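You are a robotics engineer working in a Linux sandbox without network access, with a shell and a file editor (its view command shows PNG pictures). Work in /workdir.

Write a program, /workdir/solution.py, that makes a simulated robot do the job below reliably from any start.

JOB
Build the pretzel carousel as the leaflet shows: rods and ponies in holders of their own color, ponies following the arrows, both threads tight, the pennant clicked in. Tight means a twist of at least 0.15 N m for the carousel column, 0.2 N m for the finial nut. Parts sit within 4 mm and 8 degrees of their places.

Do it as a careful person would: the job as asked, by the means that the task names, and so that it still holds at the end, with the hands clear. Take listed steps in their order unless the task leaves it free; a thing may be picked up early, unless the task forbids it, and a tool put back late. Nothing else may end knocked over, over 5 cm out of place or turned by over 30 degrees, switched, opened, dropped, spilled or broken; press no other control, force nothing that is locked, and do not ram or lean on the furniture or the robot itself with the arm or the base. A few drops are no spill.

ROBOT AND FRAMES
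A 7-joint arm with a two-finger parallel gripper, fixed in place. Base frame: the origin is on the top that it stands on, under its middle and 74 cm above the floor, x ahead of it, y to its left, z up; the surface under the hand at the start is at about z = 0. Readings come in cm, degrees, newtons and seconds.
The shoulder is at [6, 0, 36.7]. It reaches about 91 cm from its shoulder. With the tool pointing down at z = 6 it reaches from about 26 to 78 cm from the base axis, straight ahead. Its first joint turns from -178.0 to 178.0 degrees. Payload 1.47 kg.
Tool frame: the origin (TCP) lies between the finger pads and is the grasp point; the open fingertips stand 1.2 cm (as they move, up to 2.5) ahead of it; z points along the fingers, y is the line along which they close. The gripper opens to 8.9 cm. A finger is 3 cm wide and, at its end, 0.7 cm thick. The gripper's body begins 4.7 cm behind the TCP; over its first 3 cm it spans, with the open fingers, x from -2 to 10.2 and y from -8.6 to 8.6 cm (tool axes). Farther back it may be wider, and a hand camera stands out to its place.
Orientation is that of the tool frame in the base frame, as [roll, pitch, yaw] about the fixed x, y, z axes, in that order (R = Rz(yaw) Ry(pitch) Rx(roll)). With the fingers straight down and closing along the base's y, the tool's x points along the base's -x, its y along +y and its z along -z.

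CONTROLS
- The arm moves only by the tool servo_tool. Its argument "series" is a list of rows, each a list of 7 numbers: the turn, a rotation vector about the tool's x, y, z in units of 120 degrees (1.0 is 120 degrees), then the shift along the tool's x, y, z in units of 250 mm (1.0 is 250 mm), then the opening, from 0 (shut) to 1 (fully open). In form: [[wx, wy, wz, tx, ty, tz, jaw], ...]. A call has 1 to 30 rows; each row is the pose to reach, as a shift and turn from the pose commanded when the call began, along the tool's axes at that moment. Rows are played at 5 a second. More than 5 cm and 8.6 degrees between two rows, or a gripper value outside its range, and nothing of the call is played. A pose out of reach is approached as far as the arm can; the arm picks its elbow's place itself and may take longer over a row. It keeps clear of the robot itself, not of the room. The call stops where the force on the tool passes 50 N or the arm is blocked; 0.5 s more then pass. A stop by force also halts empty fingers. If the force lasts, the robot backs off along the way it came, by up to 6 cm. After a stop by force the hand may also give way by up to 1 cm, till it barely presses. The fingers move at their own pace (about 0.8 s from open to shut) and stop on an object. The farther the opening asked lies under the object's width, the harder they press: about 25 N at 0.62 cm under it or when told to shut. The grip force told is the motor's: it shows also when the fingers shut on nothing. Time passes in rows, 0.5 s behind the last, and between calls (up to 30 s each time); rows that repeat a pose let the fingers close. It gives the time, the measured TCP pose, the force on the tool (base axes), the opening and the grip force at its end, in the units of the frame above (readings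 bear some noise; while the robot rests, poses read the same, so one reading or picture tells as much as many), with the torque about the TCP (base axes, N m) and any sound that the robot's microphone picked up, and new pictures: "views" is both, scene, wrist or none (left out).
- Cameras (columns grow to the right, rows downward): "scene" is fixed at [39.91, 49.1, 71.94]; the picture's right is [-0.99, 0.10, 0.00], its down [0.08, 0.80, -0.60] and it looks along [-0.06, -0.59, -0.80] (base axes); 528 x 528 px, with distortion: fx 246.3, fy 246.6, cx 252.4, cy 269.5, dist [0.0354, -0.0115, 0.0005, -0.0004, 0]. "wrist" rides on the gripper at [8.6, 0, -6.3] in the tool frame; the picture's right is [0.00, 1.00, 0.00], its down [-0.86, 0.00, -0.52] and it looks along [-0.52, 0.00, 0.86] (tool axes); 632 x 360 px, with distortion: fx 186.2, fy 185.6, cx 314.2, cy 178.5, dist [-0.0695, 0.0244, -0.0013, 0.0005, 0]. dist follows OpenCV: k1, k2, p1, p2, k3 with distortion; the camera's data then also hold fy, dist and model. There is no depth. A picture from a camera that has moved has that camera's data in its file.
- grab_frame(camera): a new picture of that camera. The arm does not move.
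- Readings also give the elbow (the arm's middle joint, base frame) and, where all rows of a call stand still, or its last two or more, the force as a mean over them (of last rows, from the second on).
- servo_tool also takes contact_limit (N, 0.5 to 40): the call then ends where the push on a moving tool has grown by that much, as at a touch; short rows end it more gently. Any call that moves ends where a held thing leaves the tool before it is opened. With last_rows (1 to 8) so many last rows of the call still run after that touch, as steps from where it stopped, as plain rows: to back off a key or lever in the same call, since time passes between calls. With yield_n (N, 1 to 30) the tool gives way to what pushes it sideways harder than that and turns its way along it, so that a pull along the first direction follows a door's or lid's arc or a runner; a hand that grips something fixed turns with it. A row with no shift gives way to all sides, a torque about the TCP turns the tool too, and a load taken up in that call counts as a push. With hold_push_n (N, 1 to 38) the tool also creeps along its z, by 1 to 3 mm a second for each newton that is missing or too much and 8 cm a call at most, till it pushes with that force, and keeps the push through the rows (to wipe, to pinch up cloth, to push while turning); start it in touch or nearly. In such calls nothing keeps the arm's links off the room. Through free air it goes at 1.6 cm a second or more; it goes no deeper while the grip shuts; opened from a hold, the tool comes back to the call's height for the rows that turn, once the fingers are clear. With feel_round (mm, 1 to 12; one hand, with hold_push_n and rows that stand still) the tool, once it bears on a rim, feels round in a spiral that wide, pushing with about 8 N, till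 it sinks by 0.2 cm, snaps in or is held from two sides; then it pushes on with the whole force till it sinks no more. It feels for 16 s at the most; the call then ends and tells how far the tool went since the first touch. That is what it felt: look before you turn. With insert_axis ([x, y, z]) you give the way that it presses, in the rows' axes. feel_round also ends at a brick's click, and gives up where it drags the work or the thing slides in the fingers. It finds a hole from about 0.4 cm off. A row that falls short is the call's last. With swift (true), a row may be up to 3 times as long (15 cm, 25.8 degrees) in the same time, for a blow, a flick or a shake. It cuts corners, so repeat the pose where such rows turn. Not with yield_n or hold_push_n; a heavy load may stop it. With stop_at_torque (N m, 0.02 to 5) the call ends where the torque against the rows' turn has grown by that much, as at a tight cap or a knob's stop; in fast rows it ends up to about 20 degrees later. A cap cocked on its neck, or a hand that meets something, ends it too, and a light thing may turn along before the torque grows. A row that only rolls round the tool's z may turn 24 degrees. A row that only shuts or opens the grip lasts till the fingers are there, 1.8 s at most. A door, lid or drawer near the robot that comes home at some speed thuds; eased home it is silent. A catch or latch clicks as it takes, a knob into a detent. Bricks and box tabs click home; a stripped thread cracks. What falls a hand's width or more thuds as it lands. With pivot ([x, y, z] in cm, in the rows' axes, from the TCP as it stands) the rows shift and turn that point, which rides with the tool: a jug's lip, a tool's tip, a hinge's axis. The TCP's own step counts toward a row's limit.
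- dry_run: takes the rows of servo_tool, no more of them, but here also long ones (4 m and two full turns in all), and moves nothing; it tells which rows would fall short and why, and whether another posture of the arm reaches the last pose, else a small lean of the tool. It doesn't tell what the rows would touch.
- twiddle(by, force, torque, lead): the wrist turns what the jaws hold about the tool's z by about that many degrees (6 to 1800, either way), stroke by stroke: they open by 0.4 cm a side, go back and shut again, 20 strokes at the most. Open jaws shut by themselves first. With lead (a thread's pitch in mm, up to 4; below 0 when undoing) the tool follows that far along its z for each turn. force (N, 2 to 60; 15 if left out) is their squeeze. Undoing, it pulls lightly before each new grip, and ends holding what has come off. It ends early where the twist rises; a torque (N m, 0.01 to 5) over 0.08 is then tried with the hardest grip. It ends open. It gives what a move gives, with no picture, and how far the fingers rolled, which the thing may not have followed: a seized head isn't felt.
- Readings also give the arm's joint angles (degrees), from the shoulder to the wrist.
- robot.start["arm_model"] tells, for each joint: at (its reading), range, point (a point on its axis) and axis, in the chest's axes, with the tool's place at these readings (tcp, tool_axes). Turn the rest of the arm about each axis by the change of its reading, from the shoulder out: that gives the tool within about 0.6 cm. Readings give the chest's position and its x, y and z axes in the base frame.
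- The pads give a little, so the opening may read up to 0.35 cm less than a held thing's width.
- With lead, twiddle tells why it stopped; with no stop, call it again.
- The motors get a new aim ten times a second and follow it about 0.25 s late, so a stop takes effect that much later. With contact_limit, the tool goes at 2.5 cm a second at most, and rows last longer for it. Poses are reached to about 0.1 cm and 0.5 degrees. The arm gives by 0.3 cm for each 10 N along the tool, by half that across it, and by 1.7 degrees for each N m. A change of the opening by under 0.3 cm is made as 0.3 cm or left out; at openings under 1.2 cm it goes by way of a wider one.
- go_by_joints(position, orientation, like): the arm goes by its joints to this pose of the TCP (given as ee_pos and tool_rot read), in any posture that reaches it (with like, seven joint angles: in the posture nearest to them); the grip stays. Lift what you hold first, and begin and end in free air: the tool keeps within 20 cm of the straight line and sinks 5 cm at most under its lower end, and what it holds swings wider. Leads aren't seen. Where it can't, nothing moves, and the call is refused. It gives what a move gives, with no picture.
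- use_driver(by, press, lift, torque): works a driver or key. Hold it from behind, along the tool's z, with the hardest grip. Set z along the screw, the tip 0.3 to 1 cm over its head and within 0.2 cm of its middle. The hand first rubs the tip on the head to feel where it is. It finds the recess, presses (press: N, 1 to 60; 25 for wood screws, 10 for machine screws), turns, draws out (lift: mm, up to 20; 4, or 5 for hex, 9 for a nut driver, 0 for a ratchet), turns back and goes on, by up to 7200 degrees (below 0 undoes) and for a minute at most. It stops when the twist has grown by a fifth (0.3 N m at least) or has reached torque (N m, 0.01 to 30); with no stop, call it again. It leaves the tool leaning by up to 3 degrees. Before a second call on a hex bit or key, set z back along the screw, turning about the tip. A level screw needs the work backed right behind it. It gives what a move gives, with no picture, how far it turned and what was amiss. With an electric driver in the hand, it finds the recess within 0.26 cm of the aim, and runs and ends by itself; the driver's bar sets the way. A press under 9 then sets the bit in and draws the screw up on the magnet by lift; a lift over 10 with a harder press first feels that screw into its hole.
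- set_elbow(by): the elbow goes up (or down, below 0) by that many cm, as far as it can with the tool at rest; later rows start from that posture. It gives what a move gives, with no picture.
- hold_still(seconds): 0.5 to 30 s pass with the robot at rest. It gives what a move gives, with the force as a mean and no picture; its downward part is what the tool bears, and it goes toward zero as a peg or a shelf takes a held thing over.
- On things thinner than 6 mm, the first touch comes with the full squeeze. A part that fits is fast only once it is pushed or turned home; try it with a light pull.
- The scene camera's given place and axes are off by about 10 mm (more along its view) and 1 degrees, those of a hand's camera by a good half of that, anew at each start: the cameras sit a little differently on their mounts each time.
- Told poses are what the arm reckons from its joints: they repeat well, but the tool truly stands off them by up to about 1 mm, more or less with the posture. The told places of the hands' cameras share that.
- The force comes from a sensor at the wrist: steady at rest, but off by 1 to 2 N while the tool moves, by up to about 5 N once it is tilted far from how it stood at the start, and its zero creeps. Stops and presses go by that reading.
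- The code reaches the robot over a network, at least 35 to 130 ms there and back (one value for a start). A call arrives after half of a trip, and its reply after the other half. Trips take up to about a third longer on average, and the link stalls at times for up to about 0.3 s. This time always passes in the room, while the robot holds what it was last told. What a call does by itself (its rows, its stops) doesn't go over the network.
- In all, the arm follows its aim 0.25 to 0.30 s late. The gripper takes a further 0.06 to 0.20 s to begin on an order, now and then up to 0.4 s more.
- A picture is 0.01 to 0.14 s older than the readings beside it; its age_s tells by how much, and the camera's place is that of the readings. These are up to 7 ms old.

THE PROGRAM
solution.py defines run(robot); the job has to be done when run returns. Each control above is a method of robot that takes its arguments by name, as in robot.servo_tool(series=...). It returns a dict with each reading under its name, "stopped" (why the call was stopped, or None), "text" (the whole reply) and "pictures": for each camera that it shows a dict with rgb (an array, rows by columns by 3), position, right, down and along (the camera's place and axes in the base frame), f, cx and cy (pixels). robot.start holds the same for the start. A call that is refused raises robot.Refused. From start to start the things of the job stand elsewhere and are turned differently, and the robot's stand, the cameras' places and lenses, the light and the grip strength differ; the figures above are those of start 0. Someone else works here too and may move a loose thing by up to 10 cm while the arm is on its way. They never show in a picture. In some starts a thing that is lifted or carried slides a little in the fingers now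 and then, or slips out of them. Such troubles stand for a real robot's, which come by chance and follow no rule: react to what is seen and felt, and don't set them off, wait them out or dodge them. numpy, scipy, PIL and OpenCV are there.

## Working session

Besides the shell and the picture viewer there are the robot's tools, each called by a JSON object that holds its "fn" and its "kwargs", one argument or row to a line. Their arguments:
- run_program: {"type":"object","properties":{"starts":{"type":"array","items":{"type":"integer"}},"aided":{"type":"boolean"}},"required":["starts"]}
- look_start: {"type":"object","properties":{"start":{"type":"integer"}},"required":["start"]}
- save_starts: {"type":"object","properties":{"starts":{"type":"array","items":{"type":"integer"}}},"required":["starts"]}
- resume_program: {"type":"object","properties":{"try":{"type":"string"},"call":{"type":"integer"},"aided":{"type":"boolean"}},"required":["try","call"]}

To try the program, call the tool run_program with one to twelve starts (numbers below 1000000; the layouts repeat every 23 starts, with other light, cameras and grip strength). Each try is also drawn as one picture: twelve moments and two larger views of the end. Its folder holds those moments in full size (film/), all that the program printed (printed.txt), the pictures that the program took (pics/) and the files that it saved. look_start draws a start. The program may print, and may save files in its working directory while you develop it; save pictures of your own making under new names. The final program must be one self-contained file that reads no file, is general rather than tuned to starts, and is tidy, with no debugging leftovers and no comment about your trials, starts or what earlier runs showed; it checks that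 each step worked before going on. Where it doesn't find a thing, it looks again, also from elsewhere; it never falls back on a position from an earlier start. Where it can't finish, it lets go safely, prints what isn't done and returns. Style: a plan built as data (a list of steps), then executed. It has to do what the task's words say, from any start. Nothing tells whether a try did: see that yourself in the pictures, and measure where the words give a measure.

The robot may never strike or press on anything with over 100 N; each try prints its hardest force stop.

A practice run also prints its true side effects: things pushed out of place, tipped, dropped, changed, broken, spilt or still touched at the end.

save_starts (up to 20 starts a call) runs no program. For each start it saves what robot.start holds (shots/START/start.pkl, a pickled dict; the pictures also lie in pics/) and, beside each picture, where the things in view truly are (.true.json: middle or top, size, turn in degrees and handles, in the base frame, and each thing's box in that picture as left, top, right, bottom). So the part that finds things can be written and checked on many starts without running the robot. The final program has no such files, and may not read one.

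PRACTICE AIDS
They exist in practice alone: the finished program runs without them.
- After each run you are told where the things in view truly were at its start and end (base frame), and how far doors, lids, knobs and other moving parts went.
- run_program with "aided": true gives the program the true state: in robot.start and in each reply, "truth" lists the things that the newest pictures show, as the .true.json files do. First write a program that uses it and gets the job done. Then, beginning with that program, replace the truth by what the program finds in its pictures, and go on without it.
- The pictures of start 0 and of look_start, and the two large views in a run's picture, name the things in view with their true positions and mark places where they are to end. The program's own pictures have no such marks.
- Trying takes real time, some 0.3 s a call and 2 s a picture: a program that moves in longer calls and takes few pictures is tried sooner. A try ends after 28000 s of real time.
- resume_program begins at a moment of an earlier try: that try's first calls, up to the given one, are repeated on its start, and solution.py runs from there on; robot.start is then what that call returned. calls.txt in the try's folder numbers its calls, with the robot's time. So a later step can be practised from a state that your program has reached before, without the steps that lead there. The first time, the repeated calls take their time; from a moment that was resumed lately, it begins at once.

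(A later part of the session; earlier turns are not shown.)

View /workdir/v/s0.png

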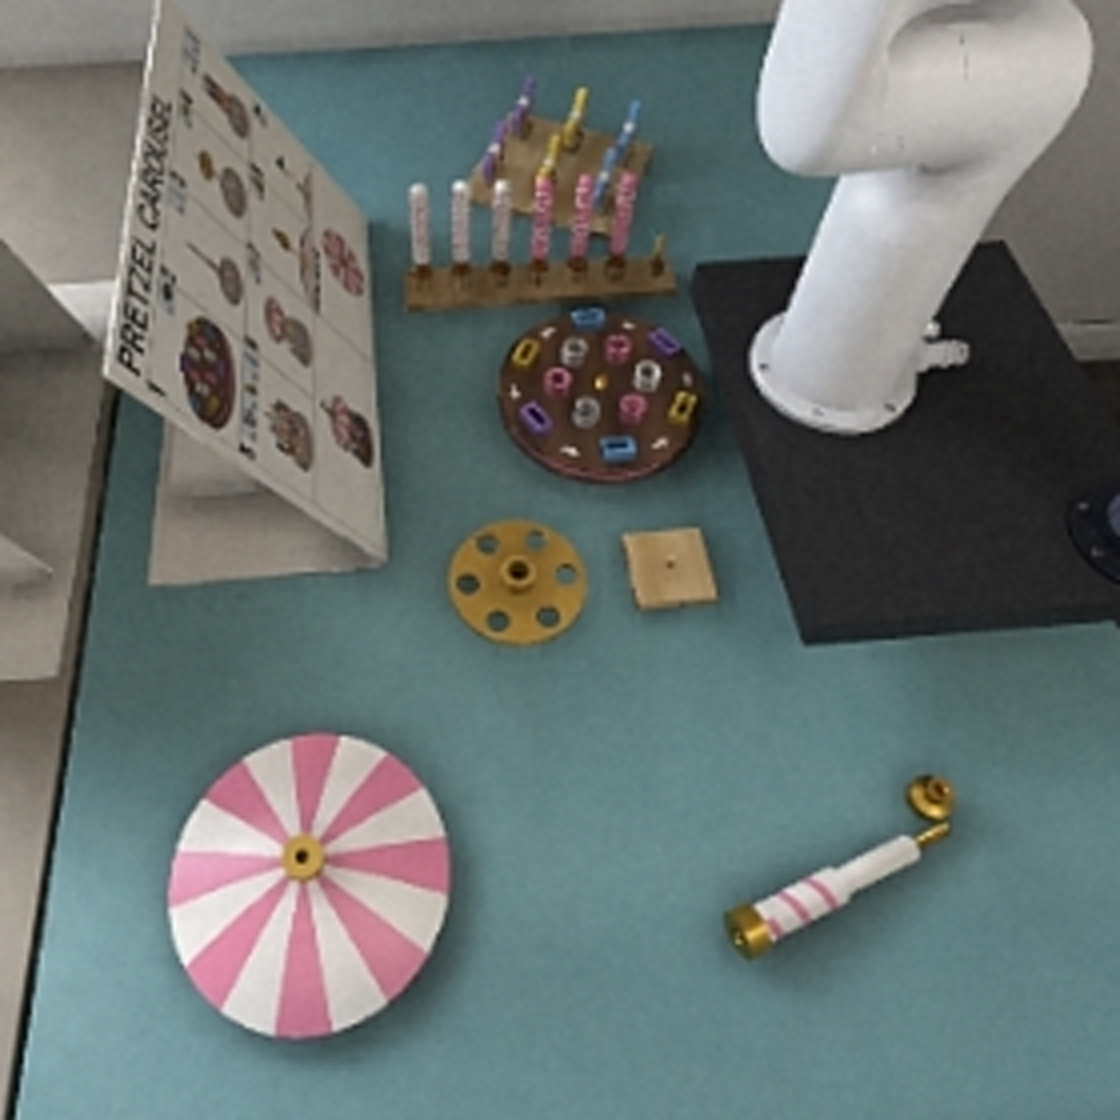

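View /workdir/v/m0.png

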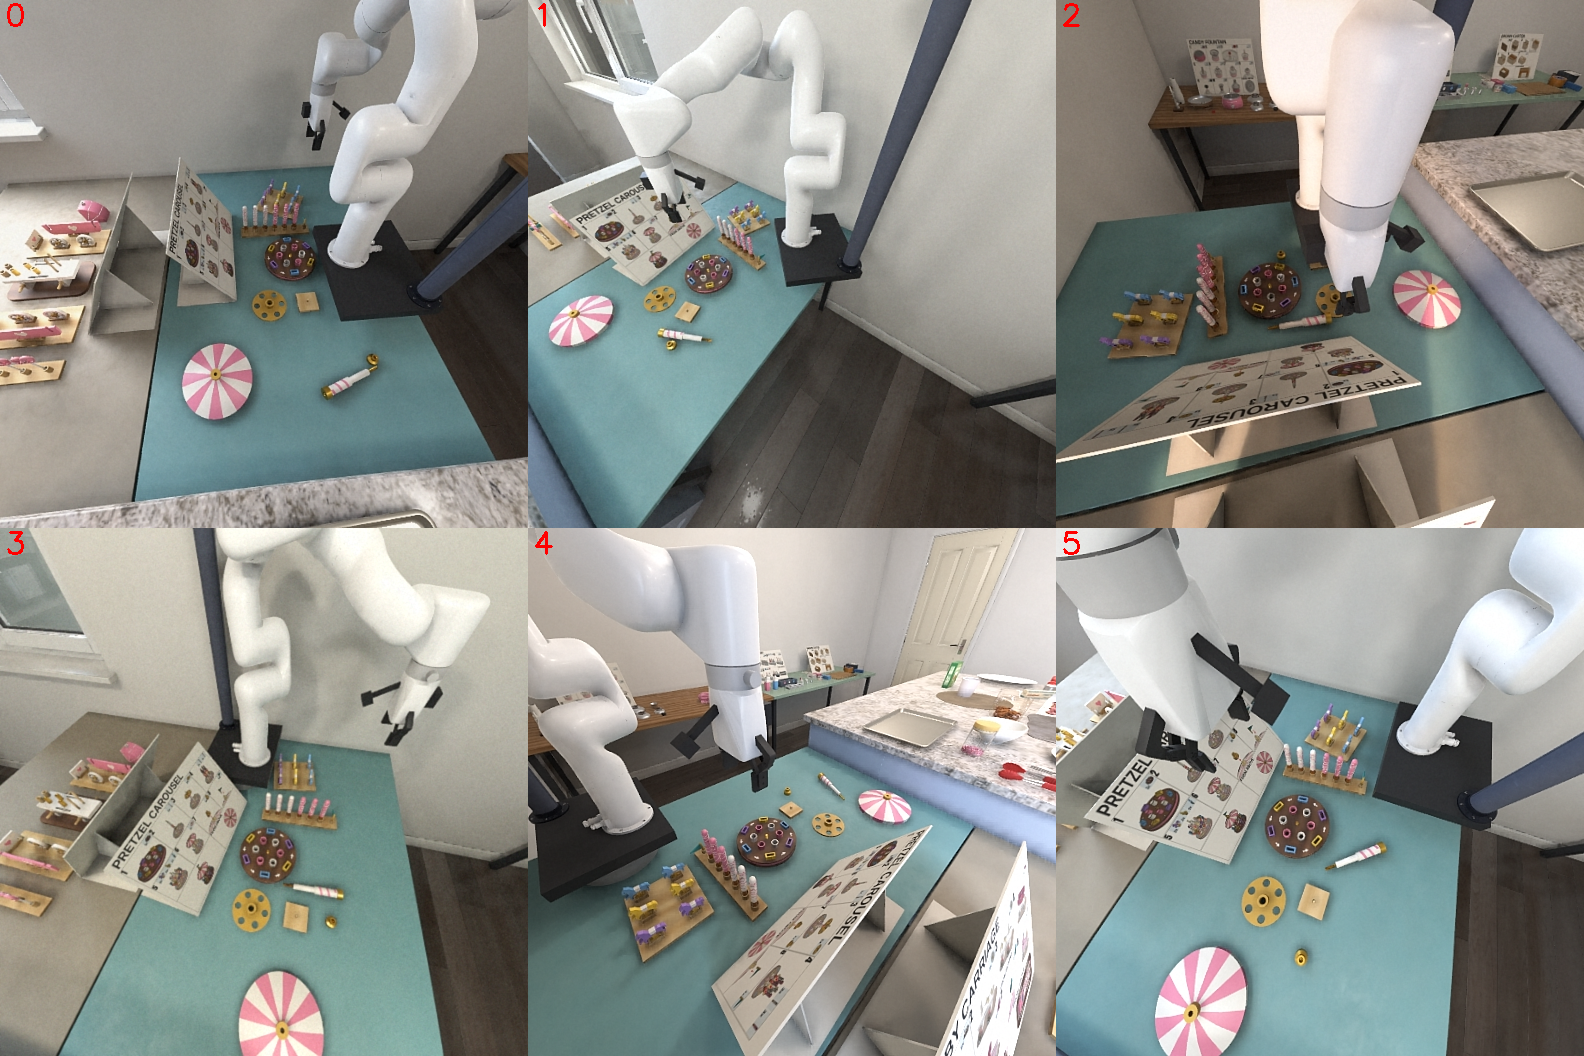

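View /workdir/v/m6.png

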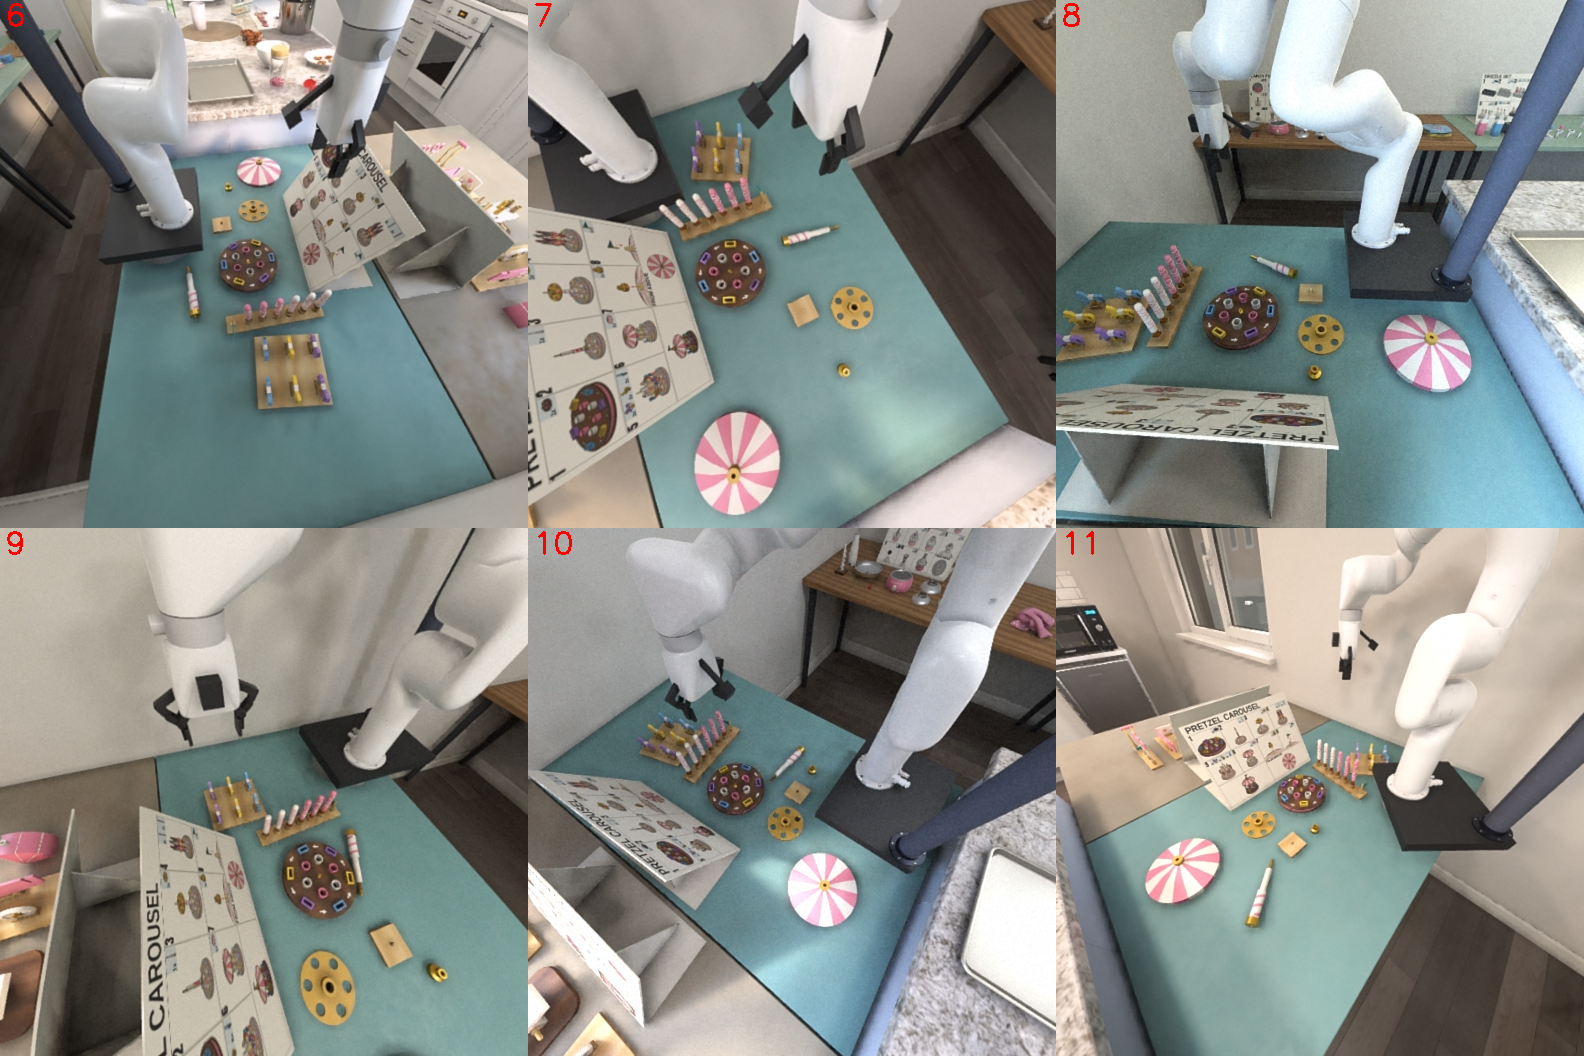

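View /workdir/v/m12.png

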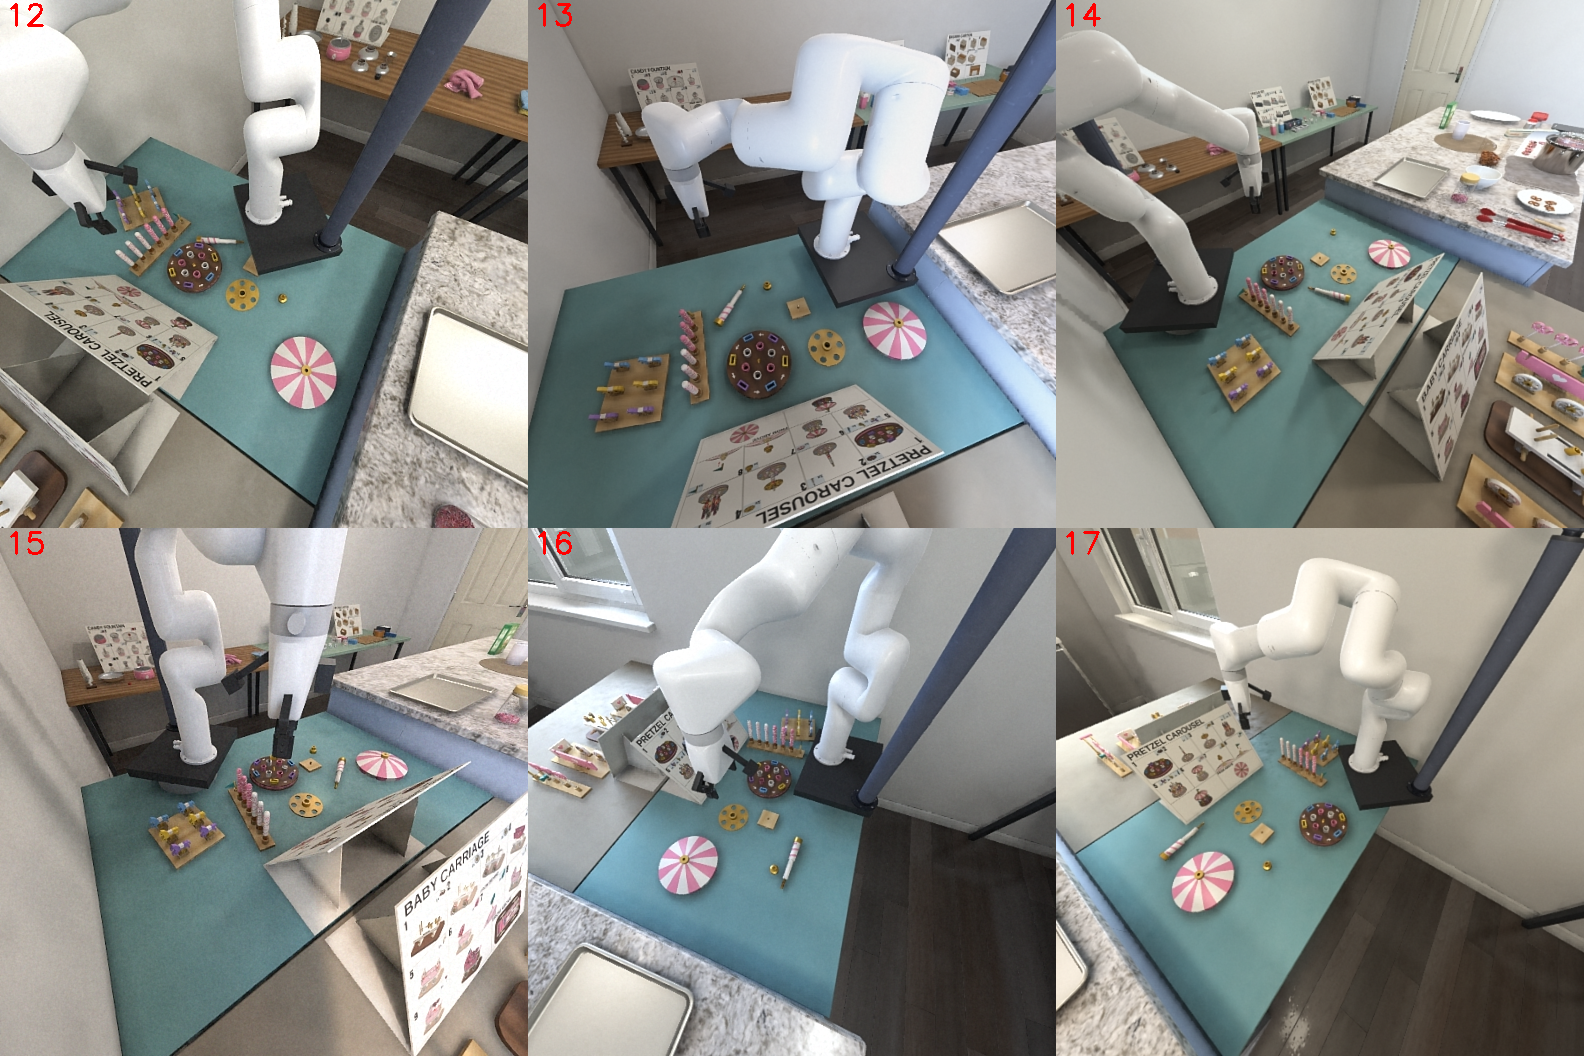

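View /workdir/v/m18.png

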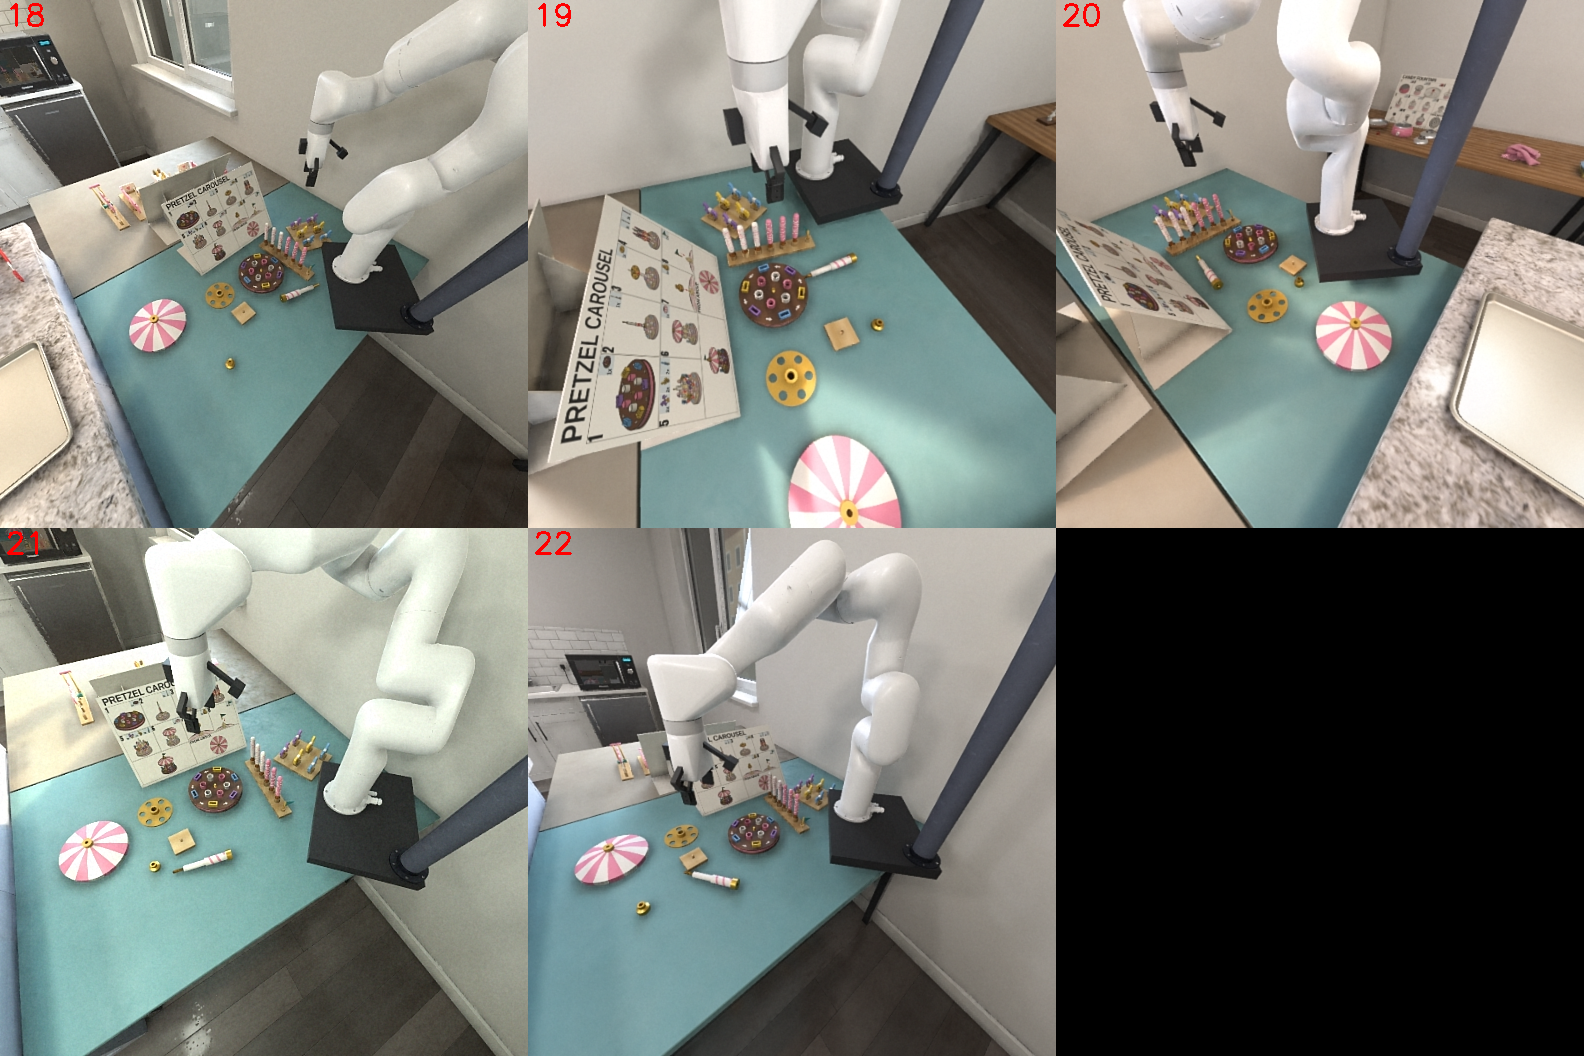

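```bash
cd /workdir; python3 -c "
import json
for i in range(23):
    T={}
    for c in ('scene','wrist'):
        for t in json.load(open(f'shots/{i}/pics/000_{c}.true.json'))['things']:
            T[(t['name'],tuple(t['centre']))]=t
    print('==',i)
    out={}
    for (n,c),t in T.items():
        k=n.split()[-1]
        if k in('rod','pony'): out.setdefault(k,[]).append(n[0]+str(c[:2]).replace(' ',''));out[k+'yaw']=t['yaw']
        else: out[k]=(c[:2],t['yaw'],t['tilt']) if k in('base','guide','canopy','column') else t
    print(' ',{k:v for k,v in out.items() if k not in('rod','pony')})
    for k in ('rod','pony'): print('  ',k,' '.join([out.get(k,['',''])[0],out.get(k,['',''])[-1]]),len(out.get(k,[])))
"
```

```text
== 0
  {'base': ((22.5, -6.1), 90.0, 0), 'guide': ((32.3, 11.3), -90.0, 0), 'rodyaw': 89.0, 'ponyyaw': -118.0, 'canopy': ((48.8, 32.1), 166.0, 0), 'column': ((13.6, 35.5), -161.0, 93)}
   rod p(18.5,-21.2) w(37.5,-21.5) 6
   pony b(18.1,-31.3) p(24.6,-44.5) 6
== 1
  {'base': ((43.0, 6.9), -141.0, 0), 'guide': ((60.6, 15.7), -141.0, 0), 'rodyaw': 40.0, 'ponyyaw': -153.0, 'canopy': ((84.3, 20.9), 115.0, 0), 'column': ((48.9, 32.4), 15.0, 93)}
   rod p(25.3,1.3) w(37.4,-13.3) 6
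   pony b(26.7,-18.1) p(24.5,-32.7) 6
== 2
  {'base': ((25.0, 28.5), 0.0, 0), 'guide': ((6.9, 35.1), 116.0, 0), 'rodyaw': -176.0, 'ponyyaw': -9.0, 'canopy': ((-19.2, 39.5), -39.0, 0), 'column': ((18.4, 40.5), -2.0, 93)}
   rod p(41.4,18.6) w(39.9,37.6) 6
   pony b(50.9,27.3) p(61.2,37.9) 6
== 3
  {'base': ((18.7, -35.5), 94.0, 0), 'guide': ((17.3, -52.6), 88.0, 0), 'rodyaw': -86.0, 'ponyyaw': 99.0, 'canopy': ((29.1, -73.4), -151.0, 0), 'column': ((33.7, -43.2), -177.0, 93)}
   rod p(34.5,-18.8) w(15.6,-20.2) 6
   pony b(29.3,-1.7) p(16.1,4.8) 6
== 4
  {'base': ((35.2, -26.1), 180.0, 0), 'guide': ((56.5, -33.5), -167.0, 0), 'rodyaw': 4.0, 'ponyyaw': 178.0, 'canopy': ((79.6, -41.2), -129.0, 0), 'column': ((74.1, -20.9), -106.0, 93)}
   rod p(18.9,-21.5) w(20.2,-40.5) 6
   pony b(9.3,-20.2) p(0.3,-32.0) 6
== 5
  {'base': ((31.0, 34.9), -82.0, 0), 'guide': ((31.9, 55.8), -103.0, 0), 'rodyaw': 95.0, 'ponyyaw': -101.0, 'canopy': ((35.6, 76.8), -144.0, 0), 'column': ((13.1, 37.9), 40.0, 93)}
   rod p(21.3,16.5) w(40.3,18.1) 6
   pony b(25.3,4.6) p(35.4,-6.1) 6
== 6
  {'base': ((26.4, -17.1), 179.0, 0), 'guide': ((32.5, 6.6), -67.0, 0), 'rodyaw': 90.0, 'ponyyaw': -97.0, 'canopy': ((38.9, 27.8), 102.0, 0), 'column': ((8.4, -22.1), 97.0, 93)}
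   rod p(23.5,-34.7) w(42.5,-34.6) 6
   pony b(26.3,-42.8) p(37.1,-52.8) 6
== 7
  {'base': ((16.8, -34.4), 7.0, 0), 'guide': ((42.3, -56.3), -80.0, 0), 'rodyaw': -92.0, 'ponyyaw': 63.0, 'canopy': ((2.6, -74.1), 168.0, 0), 'column': ((41.6, -33.3), -7.0, 93)}
   rod p(28.9,-18.4) w(9.9,-17.8) 6
   pony b(30.9,-5.8) p(24.1,7.3) 6
== 8
  {'base': ((40.6, 23.7), 2.0, 0), 'guide': ((20.6, 27.4), -7.0, 0), 'rodyaw': -178.0, 'ponyyaw': 12.0, 'canopy': ((-3.0, 30.9), 59.0, 0), 'column': ((35.8, 4.2), -31.0, 93)}
   rod p(58.8,12.0) w(58.1,31.0) 6
   pony b(69.5,20.4) p(75.5,33.9) 6
== 9
  {'base': ((34.1, -28.9), -172.0, 0), 'guide': ((53.3, -36.8), 161.0, 0), 'rodyaw': 5.0, 'ponyyaw': -179.0, 'canopy': ((74.8, -31.8), 129.0, 0), 'column': ((33.4, -16.8), -23.0, 93)}
   rod p(17.8,-19.0) w(19.3,-38.0) 6
   pony b(9.6,-37.4) p(1.2,-49.6) 6
== 10
  {'base': ((40.6, 25.6), 102.0, 0), 'guide': ((20.7, 25.9), 85.0, 0), 'rodyaw': -175.0, 'ponyyaw': 14.0, 'canopy': ((1.9, 35.7), -87.0, 0), 'column': ((32.5, 8.3), 84.0, 93)}
   rod p(57.7,11.5) w(56.0,30.4) 6
   pony b(69.7,17.2) p(75.1,31.0) 6
== 11
  {'base': ((40.7, -6.8), 36.0, 0), 'guide': ((55.1, 6.8), -149.0, 0), 'rodyaw': 40.0, 'ponyyaw': -100.0, 'canopy': ((73.1, 22.0), 5.0, 0), 'column': ((50.5, 28.3), -100.0, 93)}
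   rod p(21.1,-9.7) w(33.3,-24.3) 6
   pony b(5.4,-20.0) p(15.8,-30.5) 6
== 12
  {'base': ((33.4, 10.8), -53.0, 0), 'guide': ((19.8, 24.4), 48.0, 0), 'rodyaw': 131.0, 'ponyyaw': -78.0, 'canopy': ((8.3, 51.0), 44.0, 0), 'column': ((22.7, 2.7), 164.0, 93)}
   rod p(38.3,-6.2) w(52.7,6.2) 6
   pony b(43.0,-17.3) p(56.5,-23.3) 6
== 13
  {'base': ((40.3, 28.1), 101.0, 0), 'guide': ((19.8, 29.6), 22.0, 0), 'rodyaw': 179.0, 'ponyyaw': -10.0, 'canopy': ((-2.1, 30.9), -43.0, 0), 'column': ((44.3, 6.4), -133.0, 93)}
   rod p(57.2,11.8) w(57.7,30.8) 6
   pony b(68.9,19.0) p(79.3,29.4) 6
== 14
  {'base': ((33.9, 14.7), -55.0, 0), 'guide': ((59.8, 13.3), 23.0, 0), 'rodyaw': 48.0, 'ponyyaw': -141.0, 'canopy': ((82.4, 23.8), -158.0, 0), 'column': ((51.9, 2.8), 155.0, 93)}
   rod p(23.1,1.3) w(37.2,-11.4) 6
   pony b(22.2,-16.5) p(23.0,-31.2) 6
== 15
  {'base': ((31.8, 7.0), 39.0, 0), 'guide': ((44.8, -6.4), 47.0, 0), 'rodyaw': 36.0, 'ponyyaw': -125.0, 'canopy': ((72.0, 21.8), 71.0, 0), 'column': ((55.9, 12.2), 179.0, 93)}
   rod p(23.1,-9.3) w(34.4,-24.6) 6
   pony b(8.8,-19.4) p(13.7,-33.3) 6
== 16
  {'base': ((26.6, 14.1), -86.0, 0), 'guide': ((32.8, 35.0), -95.0, 0), 'rodyaw': 94.0, 'ponyyaw': -73.0, 'canopy': ((38.2, 55.5), 123.0, 0), 'column': ((7.1, 43.8), 89.0, 93)}
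   rod p(23.3,-4.3) w(42.2,-2.9) 6
   pony b(17.9,-18.0) p(31.9,-22.9) 6
== 17
  {'base': ((27.3, 21.7), 123.0, 0), 'guide': ((56.0, 11.1), -145.0, 0), 'rodyaw': 42.0, 'ponyyaw': -141.0, 'canopy': ((68.8, 36.5), -36.0, 0), 'column': ((78.2, 20.6), -130.0, 93)}
   rod p(26.7,-3.4) w(39.3,-17.6) 6
   pony b(19.7,-14.3) p(20.7,-29.1) 6
== 18
  {'base': ((37.8, -2.5), -135.0, 0), 'guide': ((53.1, 8.2), -153.0, 0), 'rodyaw': 49.0, 'ponyyaw': -156.0, 'canopy': ((72.3, 21.2), -14.0, 0), 'column': ((22.2, 5.1), -152.0, 93)}
   rod p(22.0,-6.1) w(36.4,-18.5) 6
   pony b(17.9,-18.9) p(14.8,-33.3) 6
== 19
  {'base': ((32.3, 36.0), -86.0, 0), 'guide': ((34.8, 56.5), -165.0, 0), 'rodyaw': 87.0, 'ponyyaw': -54.0, 'canopy': ((33.2, 77.6), 54.0, 0), 'column': ((14.8, 33.2), 4.0, 93)}
   rod p(20.9,21.8) w(39.9,20.8) 6
   pony b(28.3,1.9) p(43.0,2.0) 6
== 20
  {'base': ((33.9, -3.4), -51.0, 0), 'guide': ((28.2, 22.6), 37.0, 0), 'rodyaw': 129.0, 'ponyyaw': -24.0, 'canopy': ((6.9, 33.8), 96.0, 0), 'column': ((46.8, 7.8), -58.0, 93)}
   rod p(44.8,-15.6) w(59.5,-3.6) 6
   pony b(54.7,-28.8) p(67.4,-21.3) 6
== 21
  {'base': ((47.1, 1.3), -136.0, 0), 'guide': ((63.4, 14.5), -121.0, 0), 'rodyaw': 40.0, 'ponyyaw': -113.0, 'canopy': ((73.7, 31.1), 48.0, 0), 'column': ((41.9, 27.0), 32.0, 93)}
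   rod p(25.7,0.3) w(38.0,-14.2) 6
   pony b(16.3,-15.8) p(23.9,-28.5) 6
== 22
  {'base': ((39.5, 8.1), 51.0, 0), 'guide': ((64.7, 13.2), -137.0, 0), 'rodyaw': 43.0, 'ponyyaw': -126.0, 'canopy': ((79.3, 26.1), -147.0, 0), 'column': ((47.1, 28.2), -6.0, 93)}
   rod p(25.6,-1.4) w(38.5,-15.4) 6
   pony b(16.9,-14.5) p(21.6,-28.5) 6
```

```bash
cd /workdir; python3 -c "
import pickle,cv2,numpy as np
s=pickle.load(open('shots/7/start.pkl','rb'))
im=s['pictures']['scene']['rgb'][:,:,::-1]
a=cv2.resize(im[200:500,0:200],None,fx=4,fy=4,interpolation=cv2.INTER_CUBIC)
cv2.imwrite('v/a.png',cv2.rotate(a,cv2.ROTATE_90_CLOCKWISE))
ims=[]
for i in [1,6,8,13,17,20]:
    s=pickle.load(open(f'shots/{i}/start.pkl','rb'))
    ims.append(s['pictures']['wrist']['rgb'][:,:,::-1])
cv2.imwrite('v/b.png',np.vstack([np.hstack(ims[:2]),np.hstack(ims[2:4]),np.hstack(ims[4:])]))
"
```

```text
(no output)
```

View /workdir/v/b.png

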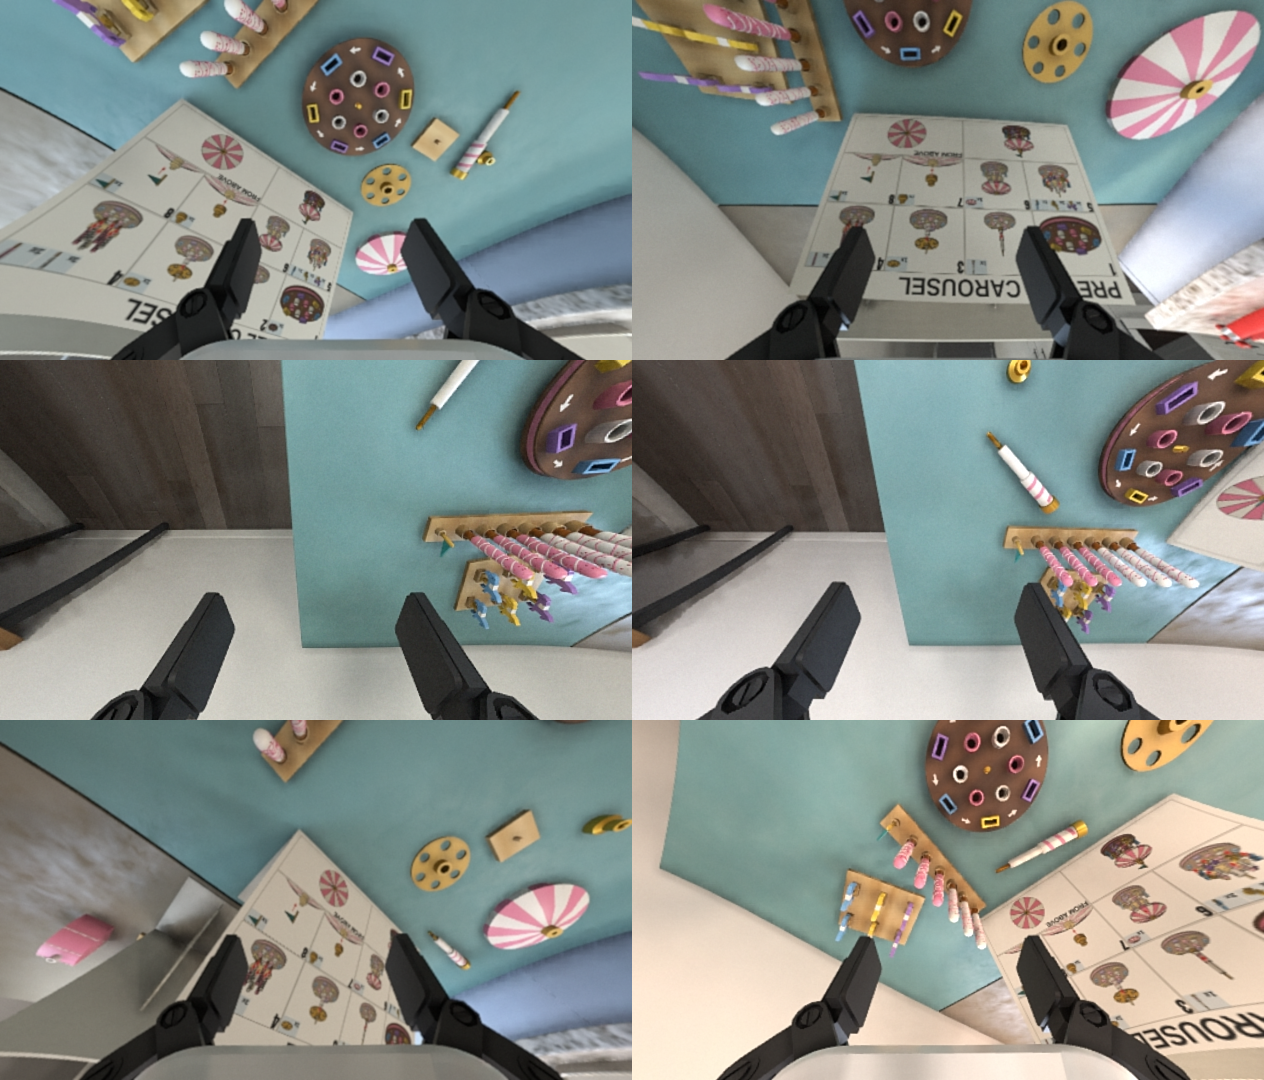

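{"fn": "look_start", "kwargs": {
  "start": 19
}}

```text
time: 0.0
ee_pos: [29.54, 26.55, 29.01]
tool_rot: [180.0, 0.0, -179.8]
contact_force: [0.0, 0.0, 0.0]
torque: [0.0, 0.0, 0.0]
gripper_width: 8.88
gripper_force: 0.0
joint angles: [40.2, -20.0, 7.8, 143.1, 3.2, 56.8, -134.3]
elbow: [1.59, -2.79, 66.0]
chest position: [0.02, -0.0, 36.71]
chest axes: [[1.0, 0.0004, 0.0], [-0.0004, 1.0, 0.0], [0.0, 0.0, 1.0]]
pictures: runs/003_start19/pics/000_scene.png, runs/003_start19/pics/000_wrist.png
```

```bash
cd /workdir; cat > geo.py <<'E'
import numpy as np, cv2, pickle, json
def Kd(p):
    return np.array([[p['f'],0,p['cx']],[0,p.get('fy',p['f']),p['cy']],[0,0,1.]]), np.array(p['dist'],float)
def Rc(p): return np.array([p['right'],p['down'],p['along']],float).T
def rays(p,uv):
    K,d=Kd(p); uv=np.array(uv,float).reshape(-1,1,2)
    n=cv2.undistortPointsIter(uv,K,d,None,None,(3,30,1e-7)).reshape(-1,2)
    r=np.c_[n,np.ones(len(n))]@Rc(p).T
    return r/np.linalg.norm(r,axis=1,keepdims=True)
def onz(p,uv,z):
    r=rays(p,uv); c=np.array(p['position'],float)
    return c+r*((z-c[2])/r[:,2])[:,None]
def proj(p,X):
    X=np.array(X,float); sh=X.shape
    q=(X.reshape(-1,3)-np.array(p['position']))@Rc(p)
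    x=q[:,0]/q[:,2]; y=q[:,1]/q[:,2]; k1,k2,p1,p2,k3=p['dist']; r2=x*x+y*y
    g=1+k1*r2+k2*r2**2+k3*r2**3
    u=x*g+2*p1*x*y+p2*(r2+2*x*x); v=y*g+p1*(r2+2*y*y)+2*p2*x*y
    return np.c_[u*p['f']+p['cx'],v*p.get('fy',p['f'])+p['cy']].reshape(sh[:-1]+(2,))
def tri(obs):
    A=np.zeros((3,3)); b=np.zeros(3)
    for p,uv in obs:
        r=rays(p,uv)[0]; M=np.eye(3)-np.outer(r,r); A+=M; b+=M@np.array(p['position'])
    return np.linalg.solve(A,b)
def start(i): return pickle.load(open(f'/workdir/shots/{i}/start.pkl','rb'))
def truth(i):
    T={}
    for c in ('scene','wrist'):
        for t in json.load(open(f'/workdir/shots/{i}/pics/000_{c}.true.json'))['things']:
            T[(t['name'],tuple(t['centre']))]=t
    return list(T.values())
def ortho(p,x0,x1,y0,y1,z,s):
    xs=np.arange(x0,x1,s); ys=np.arange(y1,y0,-s)
    X,Y=np.meshgrid(xs,ys); P=np.dstack([X,Y,np.full_like(X,z)])
    uv=proj(p,P).astype(np.float32)
    q=(P-np.array(p['position']))@Rc(p)
    bad=(q[...,2]<1)|(np.hypot(q[...,0],q[...,1])>2.2*q[...,2])
    uv[bad]=-10
    return cv2.remap(p['rgb'],uv[...,0],uv[...,1],cv2.INTER_CUBIC)
E
python3 -c "
from geo import *
s=start(6); w=s['pictures']['wrist']; c=s['pictures']['scene']
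print(onz(w,[(223,113),(436,125)],0.3))
print(onz(c,[(308,292),(281,195)],0.3))
print(tri([(w,(503,302)),(c,(357,122))]), tri([(w,(158,300)),(c,(427,228))]))
print(onz(c,[(100,262),(203,249),(197,168),(118,178)],10))
for i in (0,19,7,16):
  s=start(i); c=s['pictures']['scene']
  cv2.imwrite(f'v/o{i}.png',ortho(c,-40,40,-40,40,10,0.2)[:,:,::-1])
im=np.hstack([cv2.imread(f'v/o{i}.png') for i in (0,19,7,16)])
for k in range(4):
  for t in range(0,400,50): cv2.line(im,(400*k+t,0),(400*k+t,400),(0,255,0),1)
for t in range(0,400,50): cv2.line(im,(0,t),(1600,t),(0,255,0),1)
cv2.imwrite('v/a.png',im)
"
```

```text
[[ 43.63898458 -29.52654548   0.3       ]
 [ 45.83542353  12.93410135   0.3       ]]
[[ 42.86239637 -28.4951801    0.3       ]
 [ 45.41522189  14.31606653   0.3       ]]
[70.35141247 20.54998555 21.73699172] [ 58.73523055 -29.84965942  26.98907667]
[[-12.65806266 -13.86685596  10.        ]
 [ 14.35570669 -14.36792853  10.        ]
 [ 14.39654248  22.66870217  10.        ]
 [-12.96861826  21.40384991  10.        ]]
```

View /workdir/v/a.png

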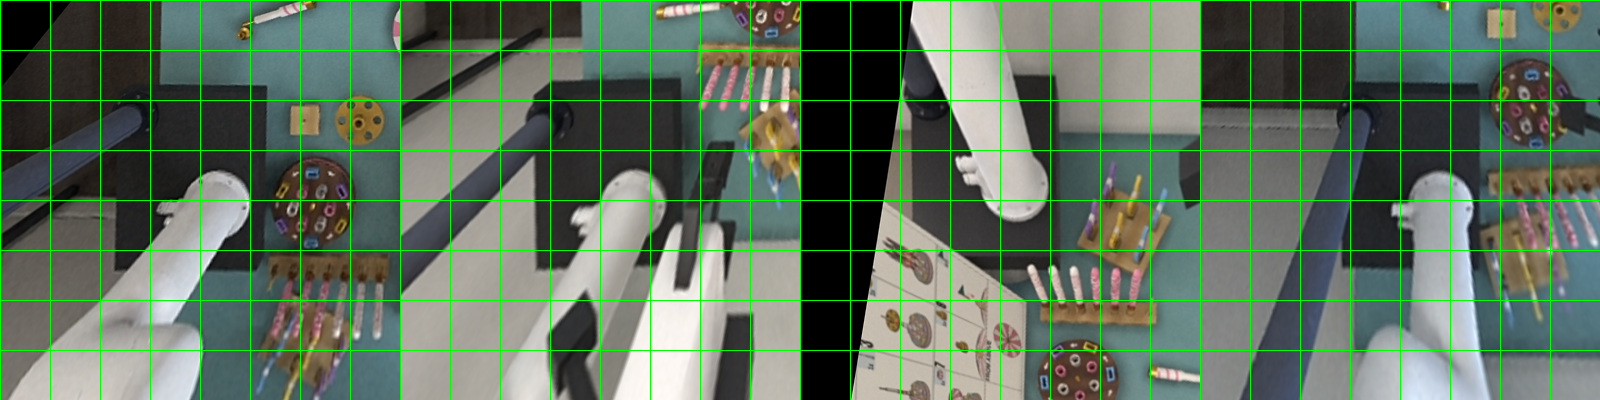

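```bash
cd /workdir; cat > xl.py <<'E'
import numpy as np, cv2, pickle
from scipy.spatial.transform import Rotation as Rot
def rpy(r): return Rot.from_euler('xyz',r,degrees=True).as_matrix()
def down(yaw,pitch=0):
    # tool down, camera looking toward heading yaw; pitch>0 leans the fingers toward the heading
    return Rot.from_euler('z',yaw,degrees=True).as_matrix()@Rot.from_euler('y',-pitch,degrees=True).as_matrix()@np.diag([-1.,1,-1])
class A:
    def __init__(s,robot):
        s.r=robot; s.last=robot.start; s.jaw=min(1,s.last['gripper_width']/8.9); s.n=0
    @property
    def p(s): return np.array(s.last['ee_pos'])
    @property
    def R(s): return rpy(s.last['tool_rot'])
    def log(s,tag=''):
        l=s.last
        print(tag,'t',l['time'],l['ee_pos'],l['tool_rot'],'F',l['contact_force'],'T',l['torque'],'w',l['gripper_width'],l['gripper_force'],'q',l['joint angles'],'stop',l['stopped'])
    def call(s,name,tag='',**k):
        s.last=getattr(s.r,name)(**k)
        s.log(name+' '+tag)
        t=[x for x in s.last['text'].split('\n') if x.split(':')[0] not in ('time','ee_pos','tool_rot','contact_force','torque','gripper_width','gripper_force','joint angles','elbow','chest position','chest axes')]
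        if t: print('   ',t)
        return s.last
    def move(s,p=None,R=None,jaw=None,step=4.,hold=1,views='none',tag='',**k):
        p=s.p if p is None else np.array(p,float); R=s.R if R is None else R
        if jaw is not None: s.jaw=jaw
        while True:
            R0=s.R; d=R0.T@(p-s.p); w=Rot.from_matrix(R0.T@R).as_rotvec(degrees=True)
            n=int(max(1,np.ceil(np.linalg.norm(d)/step),np.ceil(np.linalg.norm(w)/8.)))
            m=min(n,30-hold)
            rows=[[*(w*i/n/120),*(d*i/n/25),s.jaw] for i in range(1,m+1)]
            rows+=[rows[-1]]*hold
            s.call('servo_tool',tag,series=[[float(x) for x in r] for r in rows],views=views if m==n else 'none',**k)
            if m==n or s.last['stopped']: return s.last
    def grip(s,jaw,**k):
        s.jaw=jaw
        return s.call('servo_tool','grip',series=[[0,0,0,0,0,0,jaw]]*3,views=k.pop('views','none'),**k)
    def snap(s,name,cam='wrist'):
        r=s.r.grab_frame(camera=cam)
        d=dict(r['pictures'][cam]); d['ee_pos']=s.last['ee_pos']; d['tool_rot']=s.last['tool_rot']; d['w']=s.last['gripper_width']; d['truth']=r.get('truth')
        pickle.dump(d,open(name+'.pkl','wb'))
        return d
    def camto(s,target,yaw,pitch,dist,**k):
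        R=down(yaw,pitch); al=R@np.array([-0.5155,0,0.8569]); c=np.array(target)-al*dist
        return s.move(c-R@np.array([8.6,0,-6.3]),R,**k)
E
cat > solution.py <<'E'
import sys; sys.path.insert(0,'/workdir')
from xl import *
def run(robot):
    a=A(robot)
    o=np.array([44.7,-8.3,0.3]); u=np.array([0.052,0.9987,0]); v=np.array([0.485,-0.025,0.875])
    a.move([38,-10,32],down(-3,30))
    k=0
    a.camto(o+v*18,-3,30,24); a.snap('L_all')
    for vv,us in ((20.5,(15,5,-5,-15)),(12.5,(-15,-5,5,15)),(6,(10,-10))):
        for uu in us:
            a.camto(o+u*uu+v*(vv+(1 if vv>10 else 0)),-3,30 if vv>10 else 15,14 if vv>10 else 16); a.snap(f'L{k}'); k+=1
    a.move(a.p+[0,0,15])
E
```

```text
(no output)
```

{"fn": "run_program", "kwargs": {
  "starts": [6],
  "aided": true
}}

```text
start 6: the program ran to its end; ended at 20 s after 24 calls; force stops 0; side effects: none; picture: runs/004_start6/film.png
truly, at the start (base frame, cm): carousel base middle [26.4, -17.1, 2.1], turned 179.0 degrees; rod guide middle [32.5, 6.6, 1.0], turned -67.0 degrees; pink pretzel rod middle [23.5, -34.7, 7.4], turned 90.0 degrees; white pretzel rod middle [34.9, -34.6, 7.4], turned 90.0 degrees; pink pretzel rod middle [27.3, -34.7, 7.4], turned 90.0 degrees; white pretzel rod middle [38.7, -34.6, 7.4], turned 90.0 degrees; pink pretzel rod middle [31.1, -34.6, 7.4], turned 90.0 degrees; white pretzel rod middle [42.5, -34.6, 7.4], turned 90.0 degrees; blue pony middle [26.3, -42.8, 4.0], turned -97.0 degrees; yellow pony middle [32.2, -43.5, 4.0], turned -97.0 degrees; purple pony middle [38.2, -44.3, 4.0], turned -97.0 degrees; blue pony middle [25.2, -51.3, 4.0], turned -97.0 degrees; yellow pony middle [31.1, -52.1, 4.0], turned -97.0 degrees; purple pony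 middle [37.1, -52.8, 4.0], turned -97.0 degrees; striped canopy middle [38.9, 27.8, 2.9], turned 102.0 degrees; carousel column middle [8.4, -22.1, 1.1], turned 97.0 degrees
truly, at the end (base frame, cm): carousel base middle [26.4, -17.1, 2.1], turned 179.0 degrees; rod guide middle [32.5, 6.6, 1.0], turned -67.0 degrees; pink pretzel rod middle [23.5, -34.7, 7.4], turned 90.0 degrees; white pretzel rod middle [34.9, -34.6, 7.4], turned 90.0 degrees; pink pretzel rod middle [27.3, -34.7, 7.4], turned 90.0 degrees; white pretzel rod middle [38.7, -34.6, 7.4], turned 90.0 degrees; pink pretzel rod middle [31.1, -34.6, 7.4], turned 90.0 degrees; white pretzel rod middle [42.5, -34.6, 7.4], turned 90.0 degrees; blue pony middle [26.3, -42.8, 4.0], turned -97.0 degrees; yellow pony middle [32.2, -43.5, 4.0], turned -97.0 degrees; purple pony middle [38.2, -44.3, 4.0], turned -97.0 degrees; blue pony middle [25.2, -51.3, 4.0], turned -97.0 degrees; yellow pony middle [31.1, -52.1, 4.0], turned -97.0 degrees; purple pony middle [37.1, -52.8, 4.0], turned -97.0 degrees; striped canopy middle [38.9, 27.8, 2.9], turned 102.0 degrees; carousel column middle [8.4, -22.1, 1.1], turned 97.0 degrees
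, 139.5, 91.7, 55.2, 136.5] stop None
    ["joints allow a turn about the tool's z of: [30.0, -310.0]"]
servo_tool  t 6.2 [53.7, -3.78, 24.83] [179.8, 29.9, 176.9] F [1.7, -0.2, -1.3] T [0.03, 0.11, 0.0] w 8.88 0.0 q [-91.8, -64.6, 81.3, 141.3, 93.9, 57.9, 120.1] stop None
    ["joints allow a turn about the tool's z of: [50.0, -300.0]"]
servo_tool  t 7.7 [53.33, -13.81, 24.69] [179.8, 29.9, 177.0] F [1.7, 0.0, -1.1] T [0.0, 0.13, -0.02] w 8.88 0.0 q [-109.3, -59.8, 82.5, 137.9, 94.1, 61.4, 105.7] stop None
    ["joints allow a turn about the tool's z of: [70.0, -280.0]"]
servo_tool  t 9.2 [52.67, -23.69, 24.73] [-180.0, 30.4, 177.1] F [1.9, -0.1, -1.1] T [0.01, 0.14, -0.01] w 8.88 0.1 q [-128.9, -55.5, 86.7, 130.8, 93.1, 64.5, 94.7] stop None
    ["joints allow a turn about the tool's z of: [80.0, -270.0]"]
servo_tool  t 10.5 [48.75, -23.56, 17.77] [-180.0, 30.0, 177.0] F [1.9, -0.2, -1.2] T [0.03, 0.15, 0.0] w 8.88 0.0 q [-130.9, -57.2, 94.2, 138.0, 103.0, 62.4, 84.6] stop None
    ["joints allow a turn about the tool's z of: [90.0, -280.0]"]
servo_tool  t 12.0 [49.38, -13.48, 17.66] [-179.9, 30.0, 176.9] F [1.8, 0.1, -0.9] T [-0.01, 0.13, -0.03] w 8.88 0.1 q [-108.8, -57.8, 91.9, 145.8, 105.9, 55.0, 95.4] stop None
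    ["joints allow a turn about the tool's z of: [80.0, -290.0]"]
servo_tool  t 13.4 [49.84, -3.54, 17.8] [-179.8, 30.0, 177.0] F [1.6, -0.4, -1.2] T [0.05, 0.1, 0.01] w 8.88 0.1 q [-89.3, -59.4, 92.2, 148.7, 106.1, 47.4, 110.9] stop None
    ["joints allow a turn about the tool's z of: [70.0, -300.0]"]
servo_tool  t 14.9 [50.4, 6.39, 17.71] [-179.8, 30.0, 177.0] F [1.9, -0.2, -0.9] T [0.03, 0.15, -0.01] w 8.88 0.1 q [-75.9, -61.1, 95.4, 146.2, 102.6, 40.7, 129.3] stop None
    ["joints allow a turn about the tool's z of: [50.0, -320.0]"]
servo_tool  t 16.2 [46.53, 1.59, 12.79] [179.4, 15.1, 177.2] F [0.9, -0.2, -0.6] T [0.03, 0.1, 0.0] w 8.88 0.1 q [-87.7, -57.8, 98.7, 146.3, 91.8, 49.6, 126.3] stop None
    ["joints allow a turn about the tool's z of: [40.0, -300.0]"]
servo_tool  t 18.1 [45.53, -18.37, 12.93] [-179.6, 14.9, 177.1] F [0.7, 0.1, -0.6] T [-0.02, 0.08, 0.0] w 8.88 0.0 q [-123.9, -58.7, 99.0, 139.8, 91.5, 57.8, 97.2] stop None
    ["joints allow a turn about the tool's z of: [70.0, -270.0]"]
servo_tool  t 19.8 [45.52, -18.37, 27.93] [-179.6, 14.9, 177.1] F [1.1, 0.0, -0.5] T [0.0, 0.13, -0.01] w 8.88 0.1 q [-112.6, -55.8, 72.0, 136.3, 68.3, 71.0, 108.9] stop None
    ["joints allow a turn about the tool's z of: [70.0, -310.0]"]
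```

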